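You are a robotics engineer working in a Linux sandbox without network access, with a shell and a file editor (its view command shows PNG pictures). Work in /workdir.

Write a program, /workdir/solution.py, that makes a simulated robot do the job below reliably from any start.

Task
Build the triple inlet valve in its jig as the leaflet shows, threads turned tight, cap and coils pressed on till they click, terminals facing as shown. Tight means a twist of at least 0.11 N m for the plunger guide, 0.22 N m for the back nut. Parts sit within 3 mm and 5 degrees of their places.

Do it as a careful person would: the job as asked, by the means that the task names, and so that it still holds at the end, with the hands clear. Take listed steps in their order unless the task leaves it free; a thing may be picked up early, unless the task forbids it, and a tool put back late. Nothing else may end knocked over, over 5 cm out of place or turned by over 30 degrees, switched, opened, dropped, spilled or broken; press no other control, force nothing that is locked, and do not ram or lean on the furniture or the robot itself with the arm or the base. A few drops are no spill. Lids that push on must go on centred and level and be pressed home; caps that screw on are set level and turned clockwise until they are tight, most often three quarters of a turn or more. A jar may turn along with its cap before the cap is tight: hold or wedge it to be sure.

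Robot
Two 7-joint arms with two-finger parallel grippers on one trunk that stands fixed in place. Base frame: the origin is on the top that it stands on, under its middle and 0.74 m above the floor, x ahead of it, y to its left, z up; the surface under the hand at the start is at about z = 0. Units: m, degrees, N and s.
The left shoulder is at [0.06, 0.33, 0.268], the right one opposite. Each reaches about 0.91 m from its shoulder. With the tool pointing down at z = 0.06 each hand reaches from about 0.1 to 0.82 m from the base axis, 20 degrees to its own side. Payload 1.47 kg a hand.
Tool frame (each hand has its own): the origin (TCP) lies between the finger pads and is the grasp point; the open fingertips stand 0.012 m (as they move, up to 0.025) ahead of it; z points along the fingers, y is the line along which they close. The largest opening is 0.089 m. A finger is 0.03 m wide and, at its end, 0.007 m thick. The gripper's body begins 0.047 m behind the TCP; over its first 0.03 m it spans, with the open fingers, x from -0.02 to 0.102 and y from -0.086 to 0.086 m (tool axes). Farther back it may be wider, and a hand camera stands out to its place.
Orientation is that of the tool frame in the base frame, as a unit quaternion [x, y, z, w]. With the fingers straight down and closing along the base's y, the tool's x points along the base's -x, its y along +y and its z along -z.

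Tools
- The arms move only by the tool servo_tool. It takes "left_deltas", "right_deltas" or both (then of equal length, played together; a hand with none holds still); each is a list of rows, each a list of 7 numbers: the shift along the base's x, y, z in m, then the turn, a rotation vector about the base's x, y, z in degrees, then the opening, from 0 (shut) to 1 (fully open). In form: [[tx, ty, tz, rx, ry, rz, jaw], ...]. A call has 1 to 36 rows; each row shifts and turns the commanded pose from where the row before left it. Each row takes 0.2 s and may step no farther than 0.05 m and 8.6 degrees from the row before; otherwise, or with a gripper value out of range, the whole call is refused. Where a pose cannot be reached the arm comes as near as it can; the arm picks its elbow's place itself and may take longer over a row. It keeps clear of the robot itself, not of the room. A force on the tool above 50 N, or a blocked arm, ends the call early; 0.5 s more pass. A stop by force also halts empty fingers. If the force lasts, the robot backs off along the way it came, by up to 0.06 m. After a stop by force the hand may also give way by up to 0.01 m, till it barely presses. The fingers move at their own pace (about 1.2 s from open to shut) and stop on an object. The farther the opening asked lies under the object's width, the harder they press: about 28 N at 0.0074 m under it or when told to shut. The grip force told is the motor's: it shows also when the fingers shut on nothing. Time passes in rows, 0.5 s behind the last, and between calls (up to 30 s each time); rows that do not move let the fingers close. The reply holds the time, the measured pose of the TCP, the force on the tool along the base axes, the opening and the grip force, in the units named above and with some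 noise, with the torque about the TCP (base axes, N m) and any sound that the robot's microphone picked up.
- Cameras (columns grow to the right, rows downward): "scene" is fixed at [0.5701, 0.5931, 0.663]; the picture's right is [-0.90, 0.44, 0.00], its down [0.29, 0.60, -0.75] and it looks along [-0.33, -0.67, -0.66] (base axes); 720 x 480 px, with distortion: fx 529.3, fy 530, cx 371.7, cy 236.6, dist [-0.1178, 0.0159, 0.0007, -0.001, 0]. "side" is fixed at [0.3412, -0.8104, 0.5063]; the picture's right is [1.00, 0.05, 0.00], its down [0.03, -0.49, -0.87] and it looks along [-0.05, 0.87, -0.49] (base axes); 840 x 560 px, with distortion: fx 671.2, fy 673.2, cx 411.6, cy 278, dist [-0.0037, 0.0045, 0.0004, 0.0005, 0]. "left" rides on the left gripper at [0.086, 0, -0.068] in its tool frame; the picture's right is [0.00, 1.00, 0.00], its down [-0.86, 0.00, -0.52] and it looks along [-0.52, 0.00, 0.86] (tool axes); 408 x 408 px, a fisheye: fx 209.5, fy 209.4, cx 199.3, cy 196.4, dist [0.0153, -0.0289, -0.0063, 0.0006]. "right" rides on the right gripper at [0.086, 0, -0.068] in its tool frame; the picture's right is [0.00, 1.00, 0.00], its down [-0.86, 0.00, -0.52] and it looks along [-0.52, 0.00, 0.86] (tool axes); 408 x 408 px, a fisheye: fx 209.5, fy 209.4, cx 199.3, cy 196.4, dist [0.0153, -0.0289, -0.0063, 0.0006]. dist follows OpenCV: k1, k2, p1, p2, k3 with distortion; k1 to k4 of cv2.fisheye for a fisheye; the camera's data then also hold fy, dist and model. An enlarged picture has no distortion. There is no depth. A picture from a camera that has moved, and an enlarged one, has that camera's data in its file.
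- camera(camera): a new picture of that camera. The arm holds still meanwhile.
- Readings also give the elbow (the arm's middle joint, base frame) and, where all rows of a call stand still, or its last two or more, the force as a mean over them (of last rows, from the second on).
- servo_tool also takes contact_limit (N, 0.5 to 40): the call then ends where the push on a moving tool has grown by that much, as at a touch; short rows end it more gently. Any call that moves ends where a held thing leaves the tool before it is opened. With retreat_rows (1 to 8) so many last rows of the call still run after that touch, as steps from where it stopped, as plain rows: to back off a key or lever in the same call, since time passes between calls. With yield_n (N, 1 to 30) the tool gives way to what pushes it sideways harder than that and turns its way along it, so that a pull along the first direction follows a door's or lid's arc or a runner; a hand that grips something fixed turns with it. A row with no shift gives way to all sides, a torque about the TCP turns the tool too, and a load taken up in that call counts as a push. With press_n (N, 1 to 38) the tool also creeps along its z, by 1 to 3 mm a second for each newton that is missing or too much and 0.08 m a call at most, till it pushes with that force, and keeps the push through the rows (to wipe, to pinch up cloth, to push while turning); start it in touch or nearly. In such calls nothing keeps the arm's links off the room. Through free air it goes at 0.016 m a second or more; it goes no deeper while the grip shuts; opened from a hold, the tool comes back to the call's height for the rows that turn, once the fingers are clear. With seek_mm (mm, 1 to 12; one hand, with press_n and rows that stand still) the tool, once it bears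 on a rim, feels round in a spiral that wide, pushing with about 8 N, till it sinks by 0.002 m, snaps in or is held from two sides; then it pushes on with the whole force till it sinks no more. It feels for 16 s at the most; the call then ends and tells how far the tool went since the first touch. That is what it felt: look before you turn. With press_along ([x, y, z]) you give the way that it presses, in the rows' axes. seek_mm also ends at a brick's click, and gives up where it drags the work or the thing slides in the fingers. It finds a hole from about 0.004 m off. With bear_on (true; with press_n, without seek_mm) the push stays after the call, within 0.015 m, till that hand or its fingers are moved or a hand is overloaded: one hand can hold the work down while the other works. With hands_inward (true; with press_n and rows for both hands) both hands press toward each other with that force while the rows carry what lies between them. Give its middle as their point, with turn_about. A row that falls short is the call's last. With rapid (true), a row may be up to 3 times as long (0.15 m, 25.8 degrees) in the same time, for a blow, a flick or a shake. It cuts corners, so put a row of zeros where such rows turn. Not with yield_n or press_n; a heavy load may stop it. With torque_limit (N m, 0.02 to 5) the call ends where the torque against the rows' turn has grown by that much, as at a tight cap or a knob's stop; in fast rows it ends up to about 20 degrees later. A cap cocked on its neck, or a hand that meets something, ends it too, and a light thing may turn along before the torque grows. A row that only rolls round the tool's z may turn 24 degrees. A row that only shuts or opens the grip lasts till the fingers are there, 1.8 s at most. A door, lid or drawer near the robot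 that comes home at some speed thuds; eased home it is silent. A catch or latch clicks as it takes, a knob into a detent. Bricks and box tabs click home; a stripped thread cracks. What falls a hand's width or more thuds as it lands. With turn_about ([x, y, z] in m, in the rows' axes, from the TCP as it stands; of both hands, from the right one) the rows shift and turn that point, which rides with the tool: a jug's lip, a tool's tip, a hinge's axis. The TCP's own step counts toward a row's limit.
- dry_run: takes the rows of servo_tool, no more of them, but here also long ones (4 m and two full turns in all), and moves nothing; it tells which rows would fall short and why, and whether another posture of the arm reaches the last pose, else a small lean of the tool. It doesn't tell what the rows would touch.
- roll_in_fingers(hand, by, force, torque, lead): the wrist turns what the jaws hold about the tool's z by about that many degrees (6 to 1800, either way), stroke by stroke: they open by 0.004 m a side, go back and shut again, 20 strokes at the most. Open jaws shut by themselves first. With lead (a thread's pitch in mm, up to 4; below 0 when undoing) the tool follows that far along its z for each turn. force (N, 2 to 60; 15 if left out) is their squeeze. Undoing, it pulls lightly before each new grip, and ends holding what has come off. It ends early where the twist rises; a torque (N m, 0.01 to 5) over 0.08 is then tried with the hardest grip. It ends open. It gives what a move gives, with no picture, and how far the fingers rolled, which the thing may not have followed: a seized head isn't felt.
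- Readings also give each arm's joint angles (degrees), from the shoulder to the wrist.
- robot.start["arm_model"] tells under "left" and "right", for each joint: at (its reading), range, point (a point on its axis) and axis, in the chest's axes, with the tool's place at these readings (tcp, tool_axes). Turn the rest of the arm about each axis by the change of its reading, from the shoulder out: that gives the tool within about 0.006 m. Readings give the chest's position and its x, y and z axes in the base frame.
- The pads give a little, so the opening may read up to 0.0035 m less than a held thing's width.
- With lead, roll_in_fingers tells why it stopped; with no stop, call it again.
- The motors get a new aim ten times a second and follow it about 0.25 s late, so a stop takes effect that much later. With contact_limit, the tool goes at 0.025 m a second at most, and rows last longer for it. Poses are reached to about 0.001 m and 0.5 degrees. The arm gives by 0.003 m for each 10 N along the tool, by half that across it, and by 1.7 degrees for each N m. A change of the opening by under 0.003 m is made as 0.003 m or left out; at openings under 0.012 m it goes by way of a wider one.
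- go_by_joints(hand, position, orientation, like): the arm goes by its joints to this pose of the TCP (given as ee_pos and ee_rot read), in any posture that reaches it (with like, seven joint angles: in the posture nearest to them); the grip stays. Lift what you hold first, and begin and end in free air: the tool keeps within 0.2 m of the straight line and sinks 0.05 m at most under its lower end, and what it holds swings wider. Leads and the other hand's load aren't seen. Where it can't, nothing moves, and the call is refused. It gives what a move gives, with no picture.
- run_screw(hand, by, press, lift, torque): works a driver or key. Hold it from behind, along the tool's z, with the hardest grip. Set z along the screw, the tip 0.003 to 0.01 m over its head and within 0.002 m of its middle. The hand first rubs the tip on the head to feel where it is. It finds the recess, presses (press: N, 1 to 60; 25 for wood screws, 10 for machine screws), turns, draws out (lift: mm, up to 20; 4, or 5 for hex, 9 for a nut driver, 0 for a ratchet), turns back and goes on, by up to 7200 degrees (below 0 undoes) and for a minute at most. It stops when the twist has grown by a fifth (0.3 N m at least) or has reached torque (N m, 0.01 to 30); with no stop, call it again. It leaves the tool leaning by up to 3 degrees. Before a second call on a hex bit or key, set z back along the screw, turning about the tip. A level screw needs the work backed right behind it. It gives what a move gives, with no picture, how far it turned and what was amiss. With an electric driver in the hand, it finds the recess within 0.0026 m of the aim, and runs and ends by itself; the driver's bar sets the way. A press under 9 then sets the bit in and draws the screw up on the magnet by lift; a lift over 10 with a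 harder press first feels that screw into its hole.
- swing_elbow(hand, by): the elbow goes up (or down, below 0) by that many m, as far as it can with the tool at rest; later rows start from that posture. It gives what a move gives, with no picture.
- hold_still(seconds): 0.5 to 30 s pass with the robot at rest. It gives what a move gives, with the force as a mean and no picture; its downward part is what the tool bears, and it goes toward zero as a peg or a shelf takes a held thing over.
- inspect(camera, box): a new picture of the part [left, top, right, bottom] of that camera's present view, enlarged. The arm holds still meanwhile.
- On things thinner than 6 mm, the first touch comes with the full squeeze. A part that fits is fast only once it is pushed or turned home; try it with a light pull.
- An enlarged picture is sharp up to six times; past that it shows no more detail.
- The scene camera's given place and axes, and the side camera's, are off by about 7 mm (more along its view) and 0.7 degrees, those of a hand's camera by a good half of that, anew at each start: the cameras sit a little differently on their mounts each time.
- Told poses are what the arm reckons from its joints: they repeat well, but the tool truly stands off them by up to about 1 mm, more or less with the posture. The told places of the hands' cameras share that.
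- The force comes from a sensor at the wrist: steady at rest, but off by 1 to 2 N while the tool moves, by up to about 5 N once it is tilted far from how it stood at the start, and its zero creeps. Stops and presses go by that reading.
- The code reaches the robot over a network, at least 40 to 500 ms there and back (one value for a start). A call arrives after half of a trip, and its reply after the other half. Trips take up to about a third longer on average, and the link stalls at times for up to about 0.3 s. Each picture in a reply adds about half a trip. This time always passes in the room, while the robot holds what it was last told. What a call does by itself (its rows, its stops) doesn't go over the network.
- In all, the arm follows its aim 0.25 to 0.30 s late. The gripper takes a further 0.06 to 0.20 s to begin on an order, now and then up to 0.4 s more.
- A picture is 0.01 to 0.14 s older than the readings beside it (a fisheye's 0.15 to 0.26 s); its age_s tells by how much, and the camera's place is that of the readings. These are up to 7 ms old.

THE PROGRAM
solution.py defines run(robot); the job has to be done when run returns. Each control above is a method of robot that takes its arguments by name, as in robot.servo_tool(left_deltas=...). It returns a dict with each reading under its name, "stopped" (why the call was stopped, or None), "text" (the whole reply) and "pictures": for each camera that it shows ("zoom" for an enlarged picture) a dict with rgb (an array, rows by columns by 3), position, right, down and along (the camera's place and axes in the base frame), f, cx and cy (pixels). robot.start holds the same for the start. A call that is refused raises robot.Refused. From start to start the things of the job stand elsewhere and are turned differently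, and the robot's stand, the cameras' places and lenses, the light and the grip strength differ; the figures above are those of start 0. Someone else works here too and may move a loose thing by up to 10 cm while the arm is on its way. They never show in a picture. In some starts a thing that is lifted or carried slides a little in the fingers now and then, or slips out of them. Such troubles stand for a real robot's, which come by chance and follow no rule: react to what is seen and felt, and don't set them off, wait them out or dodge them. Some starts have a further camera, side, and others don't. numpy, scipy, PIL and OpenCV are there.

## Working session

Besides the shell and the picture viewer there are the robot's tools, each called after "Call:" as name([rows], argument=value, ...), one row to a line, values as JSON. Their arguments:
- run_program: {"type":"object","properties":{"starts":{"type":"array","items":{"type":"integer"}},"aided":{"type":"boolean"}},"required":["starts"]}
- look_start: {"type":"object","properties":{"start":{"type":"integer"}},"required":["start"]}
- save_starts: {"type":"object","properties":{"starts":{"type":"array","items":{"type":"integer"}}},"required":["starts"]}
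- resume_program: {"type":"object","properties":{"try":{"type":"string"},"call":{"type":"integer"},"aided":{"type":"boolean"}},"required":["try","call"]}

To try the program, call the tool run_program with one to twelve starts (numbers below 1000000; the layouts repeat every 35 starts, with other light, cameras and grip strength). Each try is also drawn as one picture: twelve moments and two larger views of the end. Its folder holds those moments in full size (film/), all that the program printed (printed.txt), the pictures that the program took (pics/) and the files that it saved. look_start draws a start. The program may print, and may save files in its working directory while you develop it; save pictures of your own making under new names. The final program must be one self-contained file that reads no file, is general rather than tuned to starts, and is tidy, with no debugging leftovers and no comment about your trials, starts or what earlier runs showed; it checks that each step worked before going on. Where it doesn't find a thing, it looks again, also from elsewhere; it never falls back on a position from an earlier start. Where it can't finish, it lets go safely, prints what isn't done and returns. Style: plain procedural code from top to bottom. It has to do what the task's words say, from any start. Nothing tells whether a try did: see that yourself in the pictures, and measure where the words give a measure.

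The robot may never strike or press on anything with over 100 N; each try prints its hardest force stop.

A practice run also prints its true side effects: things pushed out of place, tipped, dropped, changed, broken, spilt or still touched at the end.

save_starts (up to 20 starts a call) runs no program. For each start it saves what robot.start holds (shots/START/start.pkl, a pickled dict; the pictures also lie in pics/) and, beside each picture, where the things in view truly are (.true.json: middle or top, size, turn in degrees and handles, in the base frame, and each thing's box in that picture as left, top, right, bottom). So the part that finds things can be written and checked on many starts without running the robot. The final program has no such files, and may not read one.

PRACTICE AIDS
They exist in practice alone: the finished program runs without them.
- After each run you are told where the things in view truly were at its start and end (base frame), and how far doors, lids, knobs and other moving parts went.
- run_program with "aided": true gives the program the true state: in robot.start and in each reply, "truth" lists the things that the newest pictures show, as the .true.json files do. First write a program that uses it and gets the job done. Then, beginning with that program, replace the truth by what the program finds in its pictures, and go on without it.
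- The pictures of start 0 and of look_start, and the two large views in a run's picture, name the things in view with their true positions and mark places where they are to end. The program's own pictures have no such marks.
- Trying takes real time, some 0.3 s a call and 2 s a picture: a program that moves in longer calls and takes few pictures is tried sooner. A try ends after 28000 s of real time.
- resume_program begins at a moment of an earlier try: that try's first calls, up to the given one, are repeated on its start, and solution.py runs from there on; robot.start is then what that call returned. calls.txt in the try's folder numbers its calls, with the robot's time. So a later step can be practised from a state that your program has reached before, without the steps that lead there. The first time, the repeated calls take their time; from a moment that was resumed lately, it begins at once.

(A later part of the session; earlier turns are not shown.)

```bash
cd /workdir; cat src/c_vision.py src/d_search.py
```

```text
# ---------------------------------------------------------------- finding a shape in pictures

MAT_HUE = np.array([-0.25, -0.16])


def project(pic, points):
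    q = apply(inverse(pic['eye']), points)
    return q[..., :2] / np.maximum(q[..., 2:], 1.0) * pic['f'] + pic['centre']


def rays(pic, pixels):
    q = (np.asarray(pixels, float) - pic['centre']) / pic['f']
    return unit(np.concatenate([q, np.ones(q.shape[:-1] + (1,))], -1) @ pic['eye'][:3, :3].T)


def on_level(pic, pixels, height):
    d, eye = rays(pic, pixels), pic['eye'][:3, 3]
    return eye + d * (height - eye[2]) / np.minimum(d[..., 2:], -1e-3)


def in_frame(pic, pixels, margin=2):
    return ((pixels >= margin) & (pixels <= np.array(pic['rgb'].shape[1::-1]) - 1 - margin)).all(-1)


def mm_per_pixel(pic, point):
    return max(apply(inverse(pic['eye']), point)[2], 1.0) / pic['f']


def colour_maps(rgb):
    """How well each pixel suits each colour, judged against the mat; the map of AIR is the mat itself."""
    smooth = cv2.GaussianBlur(rgb.astype(np.float32), (0, 0), 0.8) + 4
    hue = np.log(smooth[..., [0, 2]] / smooth[..., 1:2])
    mat_hue, mat_level = MAT_HUE, 105.0
    for reach in (0.12, 0.08):
        near = norm(hue - mat_hue, axis=-1) < reach
        if near.mean() > 0.05:
            mat_hue, mat_level = np.median(hue[near], 0), np.median(smooth[..., 1][near])
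    a, b = np.moveaxis(hue - mat_hue, -1, 0)
    level = smooth[..., 1] / mat_level

    def over(value, start, full):
        return np.clip((value - start) / (full - start), 0, 1)

    mat = over(np.hypot(a, b), 0.15, 0.08) * over(level, 0.25, 0.4)
    plain = (1 - mat) * over(np.hypot(a - 0.25, b - 0.12), 0.35, 0.22)
    maps = {AIR: mat, DARK: (1 - 0.4 * mat) * over(level, 0.85, 0.55) * over(np.hypot(a - 0.2, b - 0.1), 0.5, 0.3),
            GREY: plain * over(level, 0.3, 0.5), LIGHT: plain * over(level, 0.45, 0.8),
            RED: over(a, 0.6, 0.9), GREEN: over(a + b, -0.25, -0.5) * over(a, -0.1, -0.25),
            BLUE: over(b, 0.35, 0.6) * over(a, 0.3, 0.1), BRASS: over(a - b, 0.25, 0.45) * over(a, 0.9, 0.6) * over(b, 0.05, -0.1),
            METAL: 0.5 + 0.5 * (1 - mat)}
    return np.array([maps[c] for c in range(len(maps))], np.float32)


def edge_maps(rgb):
    """How clear an edge each pixel shows, for each of eight directions of its normal."""
    smooth = cv2.GaussianBlur(np.log(rgb.astype(np.float32) + 25), (0, 0), 0.7)
    gx, gy = cv2.Sobel(smooth, cv2.CV_32F, 1, 0) / 8, cv2.Sobel(smooth, cv2.CV_32F, 0, 1) / 8
    xx, yy, xy = (gx * gx).sum(-1), (gy * gy).sum(-1), (gx * gy).sum(-1)
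    strength, angle = np.tanh(np.sqrt(xx + yy) / 0.08), 0.5 * np.arctan2(2 * xy, xx - yy)
    return np.array([strength * np.cos(angle - k * np.pi / 8) ** 8 for k in range(8)], np.float32)


def reduced(pic, factor):
    """A smaller copy of the picture with its edge and colour maps."""
    size = max(16, int(pic['rgb'].shape[1] * min(factor, 1)))
    factor = size / pic['rgb'].shape[1]
    rgb = cv2.resize(pic['rgb'], None, fx=factor, fy=factor, interpolation=cv2.INTER_AREA)
    return dict(eye=pic['eye'], f=pic['f'] * factor, centre=(pic['centre'] + 0.5) * factor - 0.5, rgb=rgb,
                maps=np.pad(np.concatenate([edge_maps(rgb), colour_maps(rgb)]), ((0, 0), (1, 1), (1, 1))))


def unblocked(points, eye, blockers):
    free = np.ones(len(points), bool)
    for model, T in blockers:
        back = inverse(T)
        starts, goal = apply(back, points), apply(back, eye)
        way = unit(goal - starts)
        near = norm(np.cross(model['middle'] - starts, way), axis=1) < model['radius']
        free[near] &= cast(model, starts[near] + way[near], way[near]) == AIR
    return free


def seen_edges(model, T, pic, blockers=(), most=2000):
    """The model's edge points that the picture can show: in the model's frame, as pixels, and their normals."""
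    eye = apply(inverse(T), pic['eye'][:3, 3])
    way = unit(eye - model['points'])
    front1, front2 = (way * model['n1']).sum(1) > 0, (way * model['n2']).sum(1) > 0
    k = np.flatnonzero((front1 != front2) | (model['crease'] & front1))
    k = k[np.linspace(0, len(k) - 1, min(len(k), most)).astype(int)]
    outward = unit(model['n1'][k] * front1[k, None] + model['n2'][k] * front2[k, None])
    outside = model['points'][k] + (outward + 1.5 * way[k]) * model['cell']
    k = k[cast(model, outside, way[k]) == AIR]
    k = k[unblocked(apply(T, model['points'][k]), pic['eye'][:3, 3], blockers)]
    pixels = project(pic, apply(T, model['points'][k]))
    along = unit(project(pic, apply(T, model['points'][k] + 0.1 * unit(np.cross(model['n1'][k], model['n2'][k])))) - pixels)
    return model['points'][k], pixels, along[:, ::-1] * [-1, 1]


def seen_colours(model, T, pic, blockers=()):
    """Pixels on and just around the model, and the colour that each should show."""
    box = project(pic, apply(T, model['rough']))
    low, high = box.min(0), box.max(0)
    step = np.sqrt((high - low).prod() / 300)
    pixels = np.stack(np.meshgrid(*[np.arange(a - 1.5 * step, b + 2 * step, step) for a, b in zip(low, high)]), -1)
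    way = rays(pic, pixels.reshape(-1, 2))
    eye = pic['eye'][:3, 3]
    colours = cast(model, apply(inverse(T), eye), way @ T[:3, :3]).reshape(pixels.shape[:2])
    keep = ndimage.binary_dilation(colours > 0, iterations=2).ravel()
    keep &= unblocked(eye + way * norm(apply(T, model['middle']) - eye), eye, blockers)
    return pixels.reshape(-1, 2)[keep], colours.ravel()[keep]


def colour_weights(colours):
    """Small patches of a colour count for more than their area."""
    weights = np.bincount(colours, minlength=1)[colours] ** -0.5
    return weights / (weights.sum() + 1e-9)


def slide(model, T, small, reach, blockers=()):
    """Slides the posed model over a reduced picture; gives the best score and the pose that has it."""
    _, pixels, normals = seen_edges(model, T, small, blockers, 300)
    patches, colours = seen_colours(model, T, small, blockers)
    channels = np.r_[np.round(np.arctan2(normals[:, 1], normals[:, 0]) * 8 / np.pi).astype(int) % 8, 8 + colours]
    weights = np.r_[np.full(len(pixels), 0.5 / max(len(pixels), 1)), 0.5 * colour_weights(colours)].astype(np.float32)
    middle = apply(T, model['middle'])
    span = int(np.ceil(reach / mm_per_pixel(small, middle)))
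    shifts = np.arange(-span, span + 1, 2 if span > 6 else 1)
    u, v = np.round(np.r_[pixels, patches].T).astype(int)[..., None] + shifts + 1
    maps = small['maps']
    scores = np.tensordot(weights, maps[channels[:, None, None], np.clip(v, 0, maps.shape[1] - 1)[:, :, None],
                                        np.clip(u, 0, maps.shape[2] - 1)[:, None, :]], 1)
    dv, du = np.unravel_index(scores.argmax(), scores.shape)
    return scores.max(), shifted(T, on_level(small, project(small, middle) + shifts[[du, dv]], middle[2]) - middle)


def edges_across(pic, pixels, normals, reach):
    """Along each normal: the offsets, in pixels, of the edges within reach and how clear they are."""
    if 'smooth' not in pic:
        pic['smooth'] = cv2.GaussianBlur(pic['rgb'].astype(np.float32), (0, 0), 0.9)
    offsets = np.arange(-np.ceil(reach) - 2, np.ceil(reach) + 3)
    line = pixels[:, None] + offsets[:, None] * normals[:, None]
    profile = sum(cv2.remap(pic['smooth'], np.float32(line + side * normals[:, None, ::-1] * [-1, 1]), None,
                            cv2.INTER_LINEAR, borderMode=cv2.BORDER_REPLICATE) for side in (-1.5, 0, 1.5)) / 3
    slope = norm(profile[:, 2:] - profile[:, :-2], axis=-1) / 2
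    before, here, after = slope[:, :-2], slope[:, 1:-1], slope[:, 2:]
    peak = (here > before) & (here >= after)
    exact = offsets[2:-2] + peak * 0.5 * (before - after) / np.minimum(before - 2 * here + after, -1e-6)
    contrast = np.maximum(here - 0.6, 0) / (profile[:, 2:-2].mean(-1) + 25)
    return exact, peak * np.tanh(contrast / 0.05)


def fit(model, T, pics, slack, blockers=None, axes=np.eye(3), start=1.5):
    """Draws the model's edges onto the pictures' edges. slack is how far the pose may be off along and
    about the axes (0 holds it fast). Gives the pose, the share of edges found, and the matched points."""
    slack = np.array(slack, float)
    free, moved = slack > 0, np.zeros(6)
    for blur in (start, start / 2.5, 0.0):
        middle, views = apply(T, model['middle']), []
        for k, pic in enumerate(pics):
            points, pixels, normals = seen_edges(model, T, pic, blockers[k] if blockers else ())
            inside = in_frame(pic, pixels, 4)
            if inside.sum() >= 10:
                scale = mm_per_pixel(pic, middle)
                sigma = max(blur / scale, 0.2 / scale, 0.8)
                points, pixels, normals = points[inside], pixels[inside], normals[inside]
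                views.append((pic, points, pixels, normals, sigma, *edges_across(pic, pixels, normals, 3 * sigma + 1)))
        if not views:
            return T, 0.0, []
        for _ in range(6):
            H, g, found, matches = np.zeros((6, 6)), np.zeros(6), [], []
            middle = apply(T, model['middle'])
            for pic, points, pixels, normals, sigma, offsets, clear in views:
                here = apply(T, points)
                now = project(pic, here)
                gaps = offsets - ((now - pixels) * normals).sum(1)[:, None]
                votes = clear * np.exp(-0.5 * (gaps / sigma) ** 2)
                total = votes.sum(1)
                gap, weight = (votes * gaps).sum(1) / (total + 1e-9), total / (total + 0.3)
                pull = np.stack([((project(pic, here + 0.01 * e) - now) * normals).sum(1) * 100 for e in axes.T], 1)
                J = np.c_[pull, np.radians(np.cross((here - middle) @ axes, pull))]
                H += J.T @ (J * weight[:, None]) / sigma ** 2
                g += J.T @ (gap * weight) / sigma ** 2
                found.append(np.minimum(total, 1))
                matches.append((points, now + gap[:, None] * normals, normals, weight))
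            prior, step = 10 / slack[free] ** 2, np.zeros(6)
            step[free] = np.linalg.solve(H[np.ix_(free, free)] + np.diag(prior), g[free] - prior * moved[free])
            moved += step
            spin = turn(*axes @ step[3:])
            T = pose(middle + axes @ step[:3] - spin @ middle, spin) @ T
    return T, np.concatenate(found).mean(), matches


# ---------------------------------------------------------------- searching the table

SIDE, BACK, LEANING = (1, 0, 0), (0, 0, -1), (0.96, 0, -0.28)
# colour: what gives it away; half: half its width in a picture; spin: the yaw after which it looks the same
# upright (0 if round); rests and odd: which of its own directions point up when it lies about, or after a fall.
LOOKS = {
    'jig': dict(colour=GREY, half=(40, 90), spin=360, rests=[UP], odd=[]),
    'body': dict(colour=LIGHT, half=(9, 26), spin=360, rests=[UP], odd=[]),
    'stand': dict(colour=DARK, half=(13, 25), spin=180, rests=[UP], odd=[]),
    'bracket': dict(colour=BRASS, half=(4, 24), spin=180, rests=[UP], odd=[BACK, SIDE]),
    'coil': dict(colour=BLUE, half=(9, 24), spin=360, rests=[UP], odd=[BACK, (-1, 0, 0), (0, 1, 0), (0, -1, 0)]),
    'cap': dict(colour=RED, half=(8, 21), spin=0, rests=[UP], odd=[BACK, SIDE]),
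    'nut': dict(colour=DARK, half=(2, 23), spin=0, rests=[UP], odd=[SIDE]),
    'guide': dict(colour=GREY, half=(7, 20), spin=0, rests=[UP, SIDE, LEANING], odd=[]),
    'limiter': dict(colour=GREEN, half=(5, 14), spin=0, rests=[UP], odd=[SIDE]),
    'diaphragm': dict(colour=DARK, half=(4, 13), spin=0, rests=[UP], odd=[BACK, SIDE, LEANING]),
    'filter': dict(colour=LIGHT, half=(5, 14), spin=180, rests=[UP], odd=[SIDE, (0, 1, 0), (0.7, 0.7, 0), (0.7, -0.7, 0)]),
    'plunger': dict(colour=GREY, half=(0.8, 6.5), spin=0, rests=[UP, SIDE], odd=[]),
}
SMALL_PARTS = [kind for kind in LOOKS if kind not in ('jig', 'body', 'stand')]
LIKELY, SURE = 0.56, 0.68
THINGS = []  # all that is known to be on the table: kind, pose, score and whether it is loose


def middle_of(thing):
    return apply(thing['pose'], MODELS[thing['kind']]['middle'])


def all_of(kind, loose=None):
    return [t for t in THINGS if t['kind'] == kind and loose in (None, t['loose'])]


def forget(thing):
    THINGS[:] = [t for t in THINGS if t is not thing]


def floor_at(point):
    """The height of what a loose thing stands on there: the mat or the jig's plate."""
    for jig in all_of('jig'):
        plate, local = SHAPES['jig'][0], apply(inverse(jig['pose']), point)
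        if (local[:2] > plate['low'][:2]).all() and (local[:2] < plate['high'][:2]).all():
            return plate['high'][2]
    return 0.0


def resting(kind, rotation, over, floor):
    """The pose of a thing so turned, with its middle over a point and its lowest point on the floor."""
    at = np.r_[over[:2] - (rotation @ MODELS[kind]['middle'])[:2], floor - (MODELS[kind]['rough'] @ rotation[2]).min()]
    return pose(at, rotation)


def rest_turns(kind, ups):
    step = np.clip(np.round(300 / MODELS[kind]['radius']), 5, 15)
    for up in ups:
        tipped = Rotation.align_vectors([UP], [up])[0].as_matrix()
        for yaw in np.arange(0, (LOOKS[kind]['spin'] or 1) if abs(up[2]) == 1 else 360, step):
            yield turn(z=yaw) @ tipped


def small_for(kind, pic, point):
    """The picture at the scale that suits a search for this kind of thing."""
    level = round(2 * np.log2(min(1.0, mm_per_pixel(pic, point) * 26 / MODELS[kind]['radius'])))
    if level not in pic:
        pic[level] = reduced(pic, 2 ** (level / 2))
    return dict(pic[level], eye=pic['eye'])


def locate(kind, pic, guesses, reach, blockers=(), slack=(3, 3, 0.5, 0, 0, 8), axes=np.eye(3)):
    """Looks for a thing within reach of any of the guessed poses; gives a score from 0 to 1 and its pose."""
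    model = MODELS[kind]
    small = small_for(kind, pic, apply(guesses[0], model['middle']))
    if not LOOKS[kind]['spin'] and abs(guesses[0][2, 2]) > 0.9:
        slack = (*slack[:5], 0)
    best = (0.0, guesses[0])
    for rough, T in sorted((slide(model, T, small, reach, blockers) for T in guesses), key=lambda s: -s[0])[:2]:
        if rough > 0.3:
            T, share, _ = fit(model, T, [pic], slack, [blockers], axes, start=max(1.0, model['radius'] / 15))
            best = max(best, (0.75 * slide(model, T, small, 0, blockers)[0] + 0.25 * share, T), key=lambda s: s[0])
    return best


def search(kind, pic, near, reach, odd=False, blockers=()):
    """The best of all the ways in which a thing of this kind may lie near a point."""
    found = []
    for ups, doubt in ((LOOKS[kind]['rests'], 0.0), (LOOKS[kind]['odd'] if odd else [], 0.02)):
        for up in ups:
            score, T = locate(kind, pic, [resting(kind, R, near, floor_at(near)) for R in rest_turns(kind, [up])],
                              reach, blockers)
            found.append((score - doubt, T))
    return max(found, key=lambda s: s[0])


def spots(pic):
    """The middles of the patches that are not mat, each with half its width and its share of every colour."""
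    if 'spots' not in pic:
        maps, pic['spots'] = colour_maps(pic['rgb']), []
        gaps = ndimage.label(maps[AIR] > 0.5)[0]
        scale = mm_per_pixel(pic, on_level(pic, np.array(gaps.shape) / 2, 10))
        depth = ndimage.distance_transform_edt((gaps == 0) | (np.bincount(gaps.ravel())[gaps] * scale ** 2 < 700))
        depth = ndimage.gaussian_filter(depth, 1.0)
        for v, u in zip(*np.nonzero((depth == ndimage.maximum_filter(depth, int(14 / scale) + 2)) & (depth > 1))):
            r = int(1.4 * depth[v, u] + 1)
            colours = maps[:, v - r:v + r + 1, u - r:u + r + 1]
            if in_frame(pic, np.array([u, v]), r) and colours[AIR].mean() > 0.08:
                half = depth[v, u] * mm_per_pixel(pic, on_level(pic, (u, v), 10))
                pic['spots'].append(((u, v), half, colours.mean((1, 2))))
    return pic['spots']


def finger_blockers(tool, width):
    return [(MODELS['finger'], tool @ pose((0, side * width / 2, tip_ahead(width)), turn(z=90 - 90 * side)))
            for side in (1, -1)]


def blockers_in(pic, but=()):
    """What may hide a thing in this picture: the hand's own fingers and the other things."""
    return finger_blockers(pic['tool'], pic['width']) + [
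        (MODELS[t['kind']], t['pose']) for t in THINGS if t['score'] > LIKELY + 0.04 and not any(t is b for b in but)]


def add_finding(kind, score, T):
    """Keeps the better one where two findings claim the same place."""
    new = dict(kind=kind, score=score, pose=T, loose=kind not in ('jig', 'stand'))
    rivals = [t for t in THINGS if (t['loose'] and new['loose'] or t['kind'] == kind)
              and norm((middle_of(t) - middle_of(new))[:2]) < 0.8 * min(MODELS[k]['radius'] for k in (kind, t['kind']))]
    if score > LIKELY and all(t['score'] < score and t['loose'] == new['loose'] for t in rivals):
        for rival in rivals:
            forget(rival)
        THINGS.append(new)


def find_things(pics, kinds, odd=False):
    """Adds whatever of these kinds the pictures show on the mat, trying the plainest views first."""
    leads = [(pic, *spot) for pic in pics for spot in spots(pic)]
    leads.sort(key=lambda lead: rays(lead[0], lead[1])[2] + 0.3 * norm(np.array(lead[1]) / 204 - 1))
    for kind in kinds:
        look, model, tried = LOOKS[kind], MODELS[kind], []
        for pic, pixel, half, colours in leads:
            at = on_level(pic, pixel, model['middle'][2])
            if (pic['wide'] == (model['radius'] > 50) and look['half'][0] < half < look['half'][1]
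                    and colours[look['colour']] > 0.04 and -140 < at[0] < 680 and abs(at[1]) < 720
                    and sum(norm(at - p) < 15 for p in tried) < 2):
                sure = finger_blockers(pic['tool'], pic['width']) + [
                    (MODELS[t['kind']], t['pose']) for t in THINGS if t['score'] > SURE or not t['loose']]
                if unblocked(on_level(pic, [pixel], -3), pic['eye'][:3, 3], sure)[0]:
                    tried.append(at)
                    add_finding(kind, *search(kind, pic, at, max(8, 0.6 * model['radius']), odd))
```

```bash
cd /workdir; cat src/e_map.py src/f_arm.py src/g_survey.py src/z_run.py; cat dev/lib.py dev/truth.py
```

```text
# ---------------------------------------------------------------- room for the hand

MAP_CORNER, MAP_SIZE = np.array([-300.0, -900.0]), (1200, 1800)
SHOULDER = dict(left=np.array([60.0, 330.0]), right=np.array([60.0, -330.0]))
MAP = dict(clutter=np.zeros(MAP_SIZE, np.float32))


def map_cells(points):
    cells = np.clip(points[..., :2] - MAP_CORNER, 0, np.array(MAP_SIZE) - 1).astype(int)
    return cells[..., 0], cells[..., 1]


def heights_of(things):
    heights = np.zeros(MAP_SIZE, np.float32)
    for thing in things:
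        skin = apply(thing['pose'], MODELS[thing['kind']]['skin'])
        np.maximum.at(heights, map_cells(skin), np.float32(skin[:, 2]))
    return heights


def disc(radius):
    return cv2.getStructuringElement(cv2.MORPH_ELLIPSE, (2 * radius + 1, 2 * radius + 1))


def map_clutter(pics):
    """Gives a height to all ground that no picture shows as bare mat: bins, the leaflet, walls, unknown things."""
    x, y = np.meshgrid(*[a + np.arange(2, n, 4) for a, n in zip(MAP_CORNER, MAP_SIZE)], indexing='ij')
    ground = np.stack([x, y, 0 * x], -1)
    bare, bright, views = np.zeros(x.shape, bool), np.zeros(x.shape), np.zeros(x.shape)
    for pic in pics:
        pixels, small = project(pic, ground), cv2.blur(pic['rgb'], (3, 3))
        seen = in_frame(pic, pixels) & (unit(pic['eye'][:3, 3] - ground)[..., 2] > 0.7)
        u, v = pixels[seen].astype(int).T
        bare[seen] |= colour_maps(pic['rgb'])[AIR][v, u] > 0.5
        bright[seen] += small[v, u].min(1) > 125
        views[seen] += 1
    known = cv2.dilate(heights_of(THINGS), disc(8))[2::4, 2::4] > 0
    taken = ndimage.binary_opening(~(bare | known | (x < 60) & (abs(y) < 450) | (x < -40)), iterations=1)
    depth = ndimage.distance_transform_edt(ndimage.binary_closing(taken, iterations=2) | taken) * 4
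    heights = np.clip(3.5 * ndimage.maximum_filter(depth, 25), 35, 160) * (depth > 0)
    paper = (depth > 0) & (x > 400) & (ndimage.uniform_filter(bright / np.maximum(views, 1) * (depth > 0), 9)
                                       > 0.4 * ndimage.uniform_filter(1.0 * (depth > 0), 9))
    behind = np.cumsum(paper, 0)
    heights = np.where(behind > 0, np.minimum(20 + 2.4 * 4 * np.cumsum(behind > 0, 0), 290) * (depth > 0), heights)
    heights[(depth > 0) & ((abs(y) > 700) | (x > 780))] = 1000
    MAP['clutter'] = np.float32(np.kron(heights, np.ones((4, 4))))


def map_room(but=None):
    """Height maps of all that stands about: a tight one for the fingers and a generous one for the rest."""
    heights = np.maximum(MAP['clutter'], heights_of([t for t in THINGS if t is not but]))
    MAP['tight'] = cv2.dilate(heights, disc(2))
    MAP['loose'] = cv2.dilate(MAP['tight'], disc(6))


def tip_ahead(width):
    """How far the fingertips stand ahead of the TCP; they swing back as they open."""
    return np.sqrt(55 ** 2 - (width / 2 - 9) ** 2) - 29.8


def box_points(xs, ys, zs, step):
    axes = [np.linspace(a, b, int(abs(b - a) / step) + 2) for a, b in (xs, ys, zs)]
    points = np.stack(np.meshgrid(*axes, indexing='ij'), -1)
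    shell = np.ones(points.shape[:3], bool)
    shell[1:-1, 1:-1, 1:-1] = False
    return points[shell]


HAND_BODY = np.vstack([box_points(*box, 11) for box in (
    ((-26, 26), (-52, 52), (-70, -47)), ((-38, 38), (-52, 52), (-150, -70)), ((-58, -33), (-17, 17), (-118, -80)),
    ((72, 108), (-18, 18), (-97, -63)), ((37, 90), (-8, 8), (-125, -90)), ((-42, 42), (-42, 42), (-300, -150)))])


def hand_points(width, opening=None):
    """Points of the fingers, as they close from an opening to a width, and of the rest of the hand."""
    inner, outer, tip = width / 2, (opening or width) / 2, tip_ahead(width)
    finger = np.vstack([box_points((-13.5, 13.5), (inner, outer + 7), (tip - 3, tip), 3),
                        box_points((-15.5, 15.5), (inner, outer + 7), (tip - 41, tip - 2.5), 3.5),
                        box_points((-9, 9), (outer + 7, outer + 13.5), (tip - 45, tip - 8), 4)])
    knuckle = np.vstack([box_points((-14, 14), (outer, outer + 20 + 12 * k), (tip - 53 - 11 * k, tip - 42 - 11 * k), 11)
                         for k in range(3)])
    return np.vstack([finger, finger * [1, -1, 1]]), np.vstack([knuckle, knuckle * [1, -1, 1], HAND_BODY])


def gap_under(T, points, chart):
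    points = apply(T, points)
    return (points[:, 2] - MAP[chart][map_cells(points)]).min()


def has_room(T, shape):
    return gap_under(T, shape[0], 'tight') > 1.2 and gap_under(T, shape[1], 'loose') > 8


def down(heading, lean=0.0):
    """The tool's rotation with its camera towards heading; a positive lean raises the camera's side."""
    return turn(z=heading) @ turn(x=180) @ turn(y=lean)


def stance(hand, T):
    """A tool pose as the wrist's bearing and distance from the shoulder, the TCP's height, twist and lean."""
    out = apply(T, (0, 0, -240))[:2] - SHOULDER[hand]
    bearing = np.degrees(np.arctan2(out[1], out[0]))
    twist = wrap(np.degrees(np.arctan2(T[1, 1], T[0, 1])) + 90 - bearing)
    return np.array([bearing, norm(out), T[2, 3], twist, np.degrees(np.arctan2(T[2, 0], -T[2, 2]))])


def from_stance(hand, values):
    bearing, distance, height, twist, lean = values
    R = down(bearing + twist, lean)
    return pose(np.r_[SHOULDER[hand] + distance * turn(z=bearing)[:2, 0] + 240 * R[:2, 2], height], R)


def comfortable(hand, T):
    bearing, distance, _, twist, _ = stance(hand, T)
    return abs(bearing) < 150 and 185 < distance < 740 and abs(twist) < 152


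def route(hand, start, goal, points, wound=None):
    """Waypoints that swing round the shoulder, lifted to clear whatever lies below; None if walled in.
    wound is the twist that the wrist's own joint tells at the start."""
    a, b = stance(hand, start), stance(hand, goal)
    if wound is not None:
        a[3] = wound + wrap(a[3] - wound)
    length = max(np.radians(abs(b[0] - a[0])) * max(a[1], b[1]), norm(goal[:2, 3] - start[:2, 3]),
                 2.5 * abs(b[3] + b[0] - a[3] - a[0]), 3.5 * abs(b[4] - a[4]))
    if length < 4:
        return [goal]
    count = int(length / 20) + 2
    way = [start] + [from_stance(hand, a + (b - a) * k / count) for k in range(1, count)] + [goal]
    heights = np.array([T[2, 3] + max(0.0, min(22, length) - gap_under(T, points, 'loose' if length > 12 else 'tight'))
                        for T in way])
    heights = ndimage.maximum_filter1d(heights, 3)
    heights = np.max([h - 20 * abs(np.arange(count + 1) - k) for k, h in enumerate(heights)], 0)
    if heights.max() > max(start[2, 3], goal[2, 3], 330) + 1:
        return None
    return [shifted(T, UP * (h - T[2, 3])) for T, h in zip(way, heights)] + [goal]


# ---------------------------------------------------------------- moving and looking

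HANDS = ('left', 'right')
SIDE_OF = dict(left=1, right=-1)
FULL_OPENING = 88.7
ARM = dict(left={}, right={})  # the newest readings, the opening asked, the camera's mount and the thing held
LINK = {}


class Setback(Exception):
    """A step did not go as planned; the job looks again and goes on from what it finds."""


def note(reply):
    for hand in HANDS:
        ARM[hand].update(pose=pose(1000 * np.array(reply[hand + '_ee_pos']),
                                   Rotation.from_quat(reply[hand + '_ee_rot']).as_matrix()),
                         width=1000 * reply[hand + '_gripper_width'], grip=reply[hand + '_gripper_force'],
                         force=np.array(reply[hand + '_contact_force']), joints=reply[hand + '_joint angles'])
    return reply


def told_eye(picture):
    axes = Rotation.from_matrix(np.column_stack([picture[k] for k in ('right', 'down', 'along')])).as_matrix()
    return pose(1000 * np.array(picture['position']), axes)


def connect(robot):
    LINK['robot'] = robot
    note(robot.start)
    for hand, arm in ARM.items():
        lens = robot.start['pictures'][hand]
        mount = inverse(arm['pose']) @ told_eye(lens)
        arm.update(lens=lens, told_mount=mount, mount=mount, jaw=FULL_OPENING, held=None)
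    THINGS[:] = [dict(kind='mast', pose=pose(), score=1.0, loose=False)] + [
        dict(kind='column', pose=pose((*SHOULDER[hand], 0)), score=1.0, loose=False) for hand in HANDS]


def rows_along(hand, way, step, twist=8.0):
    rows, last = [], ARM[hand]['pose']
    for T in way:
        shift, spin = T[:3, 3] - last[:3, 3], turn_of(T[:3, :3] @ last[:3, :3].T)
        count = int(np.ceil(max(norm(shift) / step, norm(spin) / twist) - 1e-4))
        if count:
            rows += [[*map(float, shift / count / 1000), *map(float, spin / count), ARM[hand]['jaw'] / FULL_OPENING]] * count
            last = T
    return rows


def still(hand, count):
    return [[0.0] * 6 + [ARM[hand]['jaw'] / FULL_OPENING]] * count


def play(hand, rows, **options):
    for k in range(0, len(rows), 36):
        reply = note(LINK['robot'].servo_tool(**{hand + '_deltas': rows[k:k + 36]}, **options))
        if reply['stopped']:
            break
    return reply


def move(hand, way, step=30.0, rest=1, **options):
    return play(hand, rows_along(hand, way, step) + still(hand, rest), **options)


def set_opening(hand, width):
    ARM[hand]['jaw'] = float(np.clip(width, 0, FULL_OPENING))
    play(hand, still(hand, 2))


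def bulk(hand, width=None, held=None):
    """All points that travel with the tool."""
    held = held or ARM[hand]['held']
    fingers, rest = hand_points(width or max(ARM[hand]['width'], ARM[hand]['jaw']))
    load = [apply(held['in_hand'], MODELS[held['kind']]['rough'])] if held else []
    return np.vstack([fingers[::3], rest] + load)


def way_to(hand, goal, points=None):
    return route(hand, ARM[hand]['pose'], goal, bulk(hand) if points is None else points,
                 SIDE_OF[hand] * ARM[hand]['joints'][6])


def reachable(hand, way):
    """Asks the robot whether the arm can follow these waypoints from where it stands."""
    if way is None:
        return False
    bends = [0.0] + [norm(a[:3, 3] - 2 * b[:3, 3] + c[:3, 3]) + 9 * (k % 3 == 0)
                     for k, (a, b, c) in enumerate(zip(way, way[1:], way[2:]))] + [1e9]
    rows = rows_along(hand, [way[k] for k in sorted(np.argsort(bends[-len(way):])[-30:])], 1000, 120)
    try:
        return not rows or 'fall short' not in LINK['robot'].dry_run(**{hand + '_deltas': rows[:36]})['text']
    except LINK['robot'].Refused:
        return False


def travel(hand, goal, rest=1):
    way = way_to(hand, goal)
    if way is None:
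        raise Setback('there is no free way for the %s hand' % hand)
    reply = move(hand, way, rest=rest)
    if reply['stopped'] or norm(ARM[hand]['pose'][:3, 3] - goal[:3, 3]) > 6:
        raise Setback('the %s hand did not arrive: %s' % (hand, reply['stopped'] or 'it fell short'))


def park(hand):
    spot = pose((270, 540 * SIDE_OF[hand], 300), down(0))
    if norm(ARM[hand]['pose'] - spot) > 8:
        travel(hand, spot, rest=0)


def other(hand):
    return HANDS[1 - HANDS.index(hand)]


def picture(hand, box, wide=False):
    arm = ARM[hand]
    shot = LINK['robot'].inspect(camera=hand, box=[float(v) for v in box])['pictures']['zoom']
    tool = told_eye(shot) @ inverse(arm['told_mount'])
    return dict(rgb=shot['rgb'], f=shot['f'], centre=np.array([shot['cx'], shot['cy']]), hand=hand, tool=tool,
                eye=tool @ arm['mount'], width=arm['width'], wide=wide)


def close_up(hand, point, half, wide=False):
    """An enlarged picture that shows at least half (mm) to each side of a point."""
    lens, q = ARM[hand]['lens'], apply(inverse(ARM[hand]['pose'] @ ARM[hand]['mount']), point)
    angle = np.arctan2(norm(q[:2]), q[2])
    radius = lens['f'] * angle * (1 + sum(k * angle ** (2 * n + 2) for n, k in enumerate(lens['dist'])))
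    size = np.clip(lens['f'] * np.arctan(half / norm(q)), 30, 150)
    centre = np.clip(np.array([lens['cx'], lens['cy']]) + radius * unit(q[:2]), size, 407 - size)
    return picture(hand, np.r_[centre - size, centre + size], wide)


def tiles(hand):
    return [picture(hand, (u, v, u + 115, v + 115)) for v in (45, 140) for u in (90, 195)] + [
        picture(hand, (85, 45, 315, 275), wide=True)]


def viewpoint(hand, point, heading, lean, distance):
    """The tool pose whose camera looks straight at a point from a distance."""
    eye = pose((0, 0, 0), down(heading, lean)) @ ARM[hand]['mount']
    return pose(point - distance * eye[:3, 2] - eye[:3, 3], down(heading, lean))


def raised(hand, T, gap=15.0):
    return shifted(T, UP * max(0.0, gap - gap_under(T, bulk(hand), 'loose')))


def bearing_of(hand, point):
    return np.degrees(np.arctan2(*(point[:2] - SHOULDER[hand])[::-1]))


# ---------------------------------------------------------------- the first look round

STATIONS = [(200, 600, 0), (270, 450, 0), (280, 270, 0), (180, 160, -20), (170, 0, -50), (270, 0, -90),
            (450, 20, -90), (450, 200, -90), (450, 380, -90), (400, 560, -90)]
MORE_STATIONS = [(100, 560, 60), (330, 560, 180), (330, 360, 90), (330, 120, 60), (110, 120, -60), (240, -80, -30),
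                 (480, -60, -150), (480, 120, -150), (500, 300, -130), (480, 500, -110)]


def survey(stations, height):
    """Each hand pictures its own half of the table from above."""
    pics = []
    for hand in HANDS:
        park(other(hand))
        for x, y, heading in stations:
            spot = pose((x, y * SIDE_OF[hand], height), down(heading * SIDE_OF[hand]))
            if comfortable(hand, spot) and reachable(hand, way_to(hand, spot)):
                travel(hand, spot)
                pics += tiles(hand)
    return pics


def calibrate(hand):
    """Finds how the camera really sits on the hand, from views of the jig from several sides."""
    jig, arm, model = all_of('jig')[0], ARM[hand], MODELS['jig']
    aim = apply(jig['pose'], (15, 0, 20))
    park(other(hand))
    set_opening(hand, FULL_OPENING)
    pics = []
    for twist, lean, distance in ((135, 0, 215), (90, 25, 230), (45, 0, 200), (0, -12, 215), (0, 25, 200),
                                  (-45, 0, 240), (-90, 25, 200), (-90, 0, 215), (-135, 0, 215)):
        spot = raised(hand, viewpoint(hand, aim, bearing_of(hand, aim) + twist * SIDE_OF[hand], lean, distance))
        if comfortable(hand, spot) and reachable(hand, way_to(hand, spot)):
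            travel(hand, spot, rest=3)
            pics.append(close_up(hand, aim, 95, wide=True))
    if len(pics) < 4:
        raise Setback('the %s hand cannot look at the jig' % hand)
    T = jig['pose']
    for first in (True, False, False):
        views = []
        for pic in pics:
            pic['eye'], hidden = pic['tool'] @ arm['mount'], finger_blockers(pic['tool'], pic['width'])
            own = locate('jig', pic, [T], 20, hidden, (8, 8, 8, 0.5, 0.5, 2))[1] if first else T
            views += [(pic, *m) for m in fit(model, own, [pic], (2, 2, 2, 0.5, 0.5, 0.5), [hidden])[2]]

        def misses(x):
            mount, place = arm['mount'] @ pose(x[:3], turn(*x[3:6])), T @ pose(x[6:9], turn(z=x[9]))
            return np.concatenate([((project(dict(pic, eye=pic['tool'] @ mount), apply(place, points)) - pixels)
                                    * normals).sum(1) * weights for pic, points, pixels, normals, weights in views])

        x = least_squares(misses, np.zeros(10), loss='soft_l1', f_scale=0.5).x
        arm['mount'], T = arm['mount'] @ pose(x[:3], turn(*x[3:6])), T @ pose(x[6:9], turn(z=x[9]))
    jig['pose'] = T
    return np.median(abs(misses(np.zeros(10))))


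def run(robot):
    connect(robot)
    map_room()
    for hand in HANDS:
        move(hand, [shifted(ARM[hand]['pose'], UP * max(0, 300 - ARM[hand]['pose'][2, 3]))])
    for hand in HANDS:
        park(hand)
    pics = survey(STATIONS, 285)
    find_things(pics, ['jig'])
    map_clutter(pics)
    map_room()
    for hand in HANDS[::-1]:
        e = calibrate(hand)
        c = inverse(ARM[hand]['told_mount']) @ ARM[hand]['mount']
        print(hand, round(e, 3), c[:3, 3].round(2), turn_of(c).round(2), all_of('jig')[0]['pose'][:3, 3].round(2), round(yaw_of(all_of('jig')[0]['pose']), 2))
    for pic in pics:
        pic['eye'] = pic['tool'] @ ARM[pic['hand']]['mount']
    import pickle
    pickle.dump(dict(pics=[{k: v for k, v in p.items() if k in ('rgb', 'f', 'centre', 'hand', 'tool', 'eye', 'width', 'wide')} for p in pics], things=THINGS, arm={h: {k: v for k, v in a.items() if k != 'lens'} for h, a in ARM.items()}), open('survey.pkl', 'wb'))
import sys,glob,pickle,time; sys.path.insert(0,'/workdir/dev')
from util import tile,load
for _f in sorted(glob.glob('/workdir/src/[a-z]_*.py')): exec(compile(open(_f).read(),_f,'exec'))
def topic(z,c=None):
    A=np.column_stack([z['right'],z['down'],z['along']]).astype(float); u,_,vt=np.linalg.svd(A); E=pose(np.array(z['position'])*1000,u@vt)
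    if c is not None: E=E@pose(c[:3]*1000,turn(*np.degrees(c[3:])))
    return dict(rgb=z['rgb'],eye=E,f=z['f'],centre=np.array([z['cx'],z['cy']]))
def overlay(pic,items,s=2,gamma=0.7,crop=None):
    im=cv2.resize((255*(pic['rgb']/255.)**gamma).astype(np.uint8),None,fx=s,fy=s,interpolation=cv2.INTER_CUBIC); allp=[]
    for it in items:
        model,T=it[:2]; model=MODELS[model] if isinstance(model,str) else model
        _,px,_=seen_edges(model,T,pic,it[2] if len(it)>2 else ()); allp.append(px)
        for p in px:
            if abs(p).max()<5000: cv2.circle(im,tuple(np.int32(np.round(((p+.5)*s-.5)*8))),6,(255,0,255),-1,cv2.LINE_AA,3)
    if crop and allp:
        p=np.vstack(allp)*s; c=(p.min(0)+p.max(0))/2; h=int((p.max(0)-p.min(0)).max()/2*crop)+4
        im=cv2.getRectSubPix(im,(2*h,2*h),tuple(map(float,c)))
    return im
import json,glob
def truth(s):
    th={}
    for f in glob.glob(f'/workdir/shots/{s%35}/pics/*.true.json'):
        for t in json.load(open(f))['things']:
            th[(t['name'],tuple(t['centre']))]=t
    return list(th.values())
```

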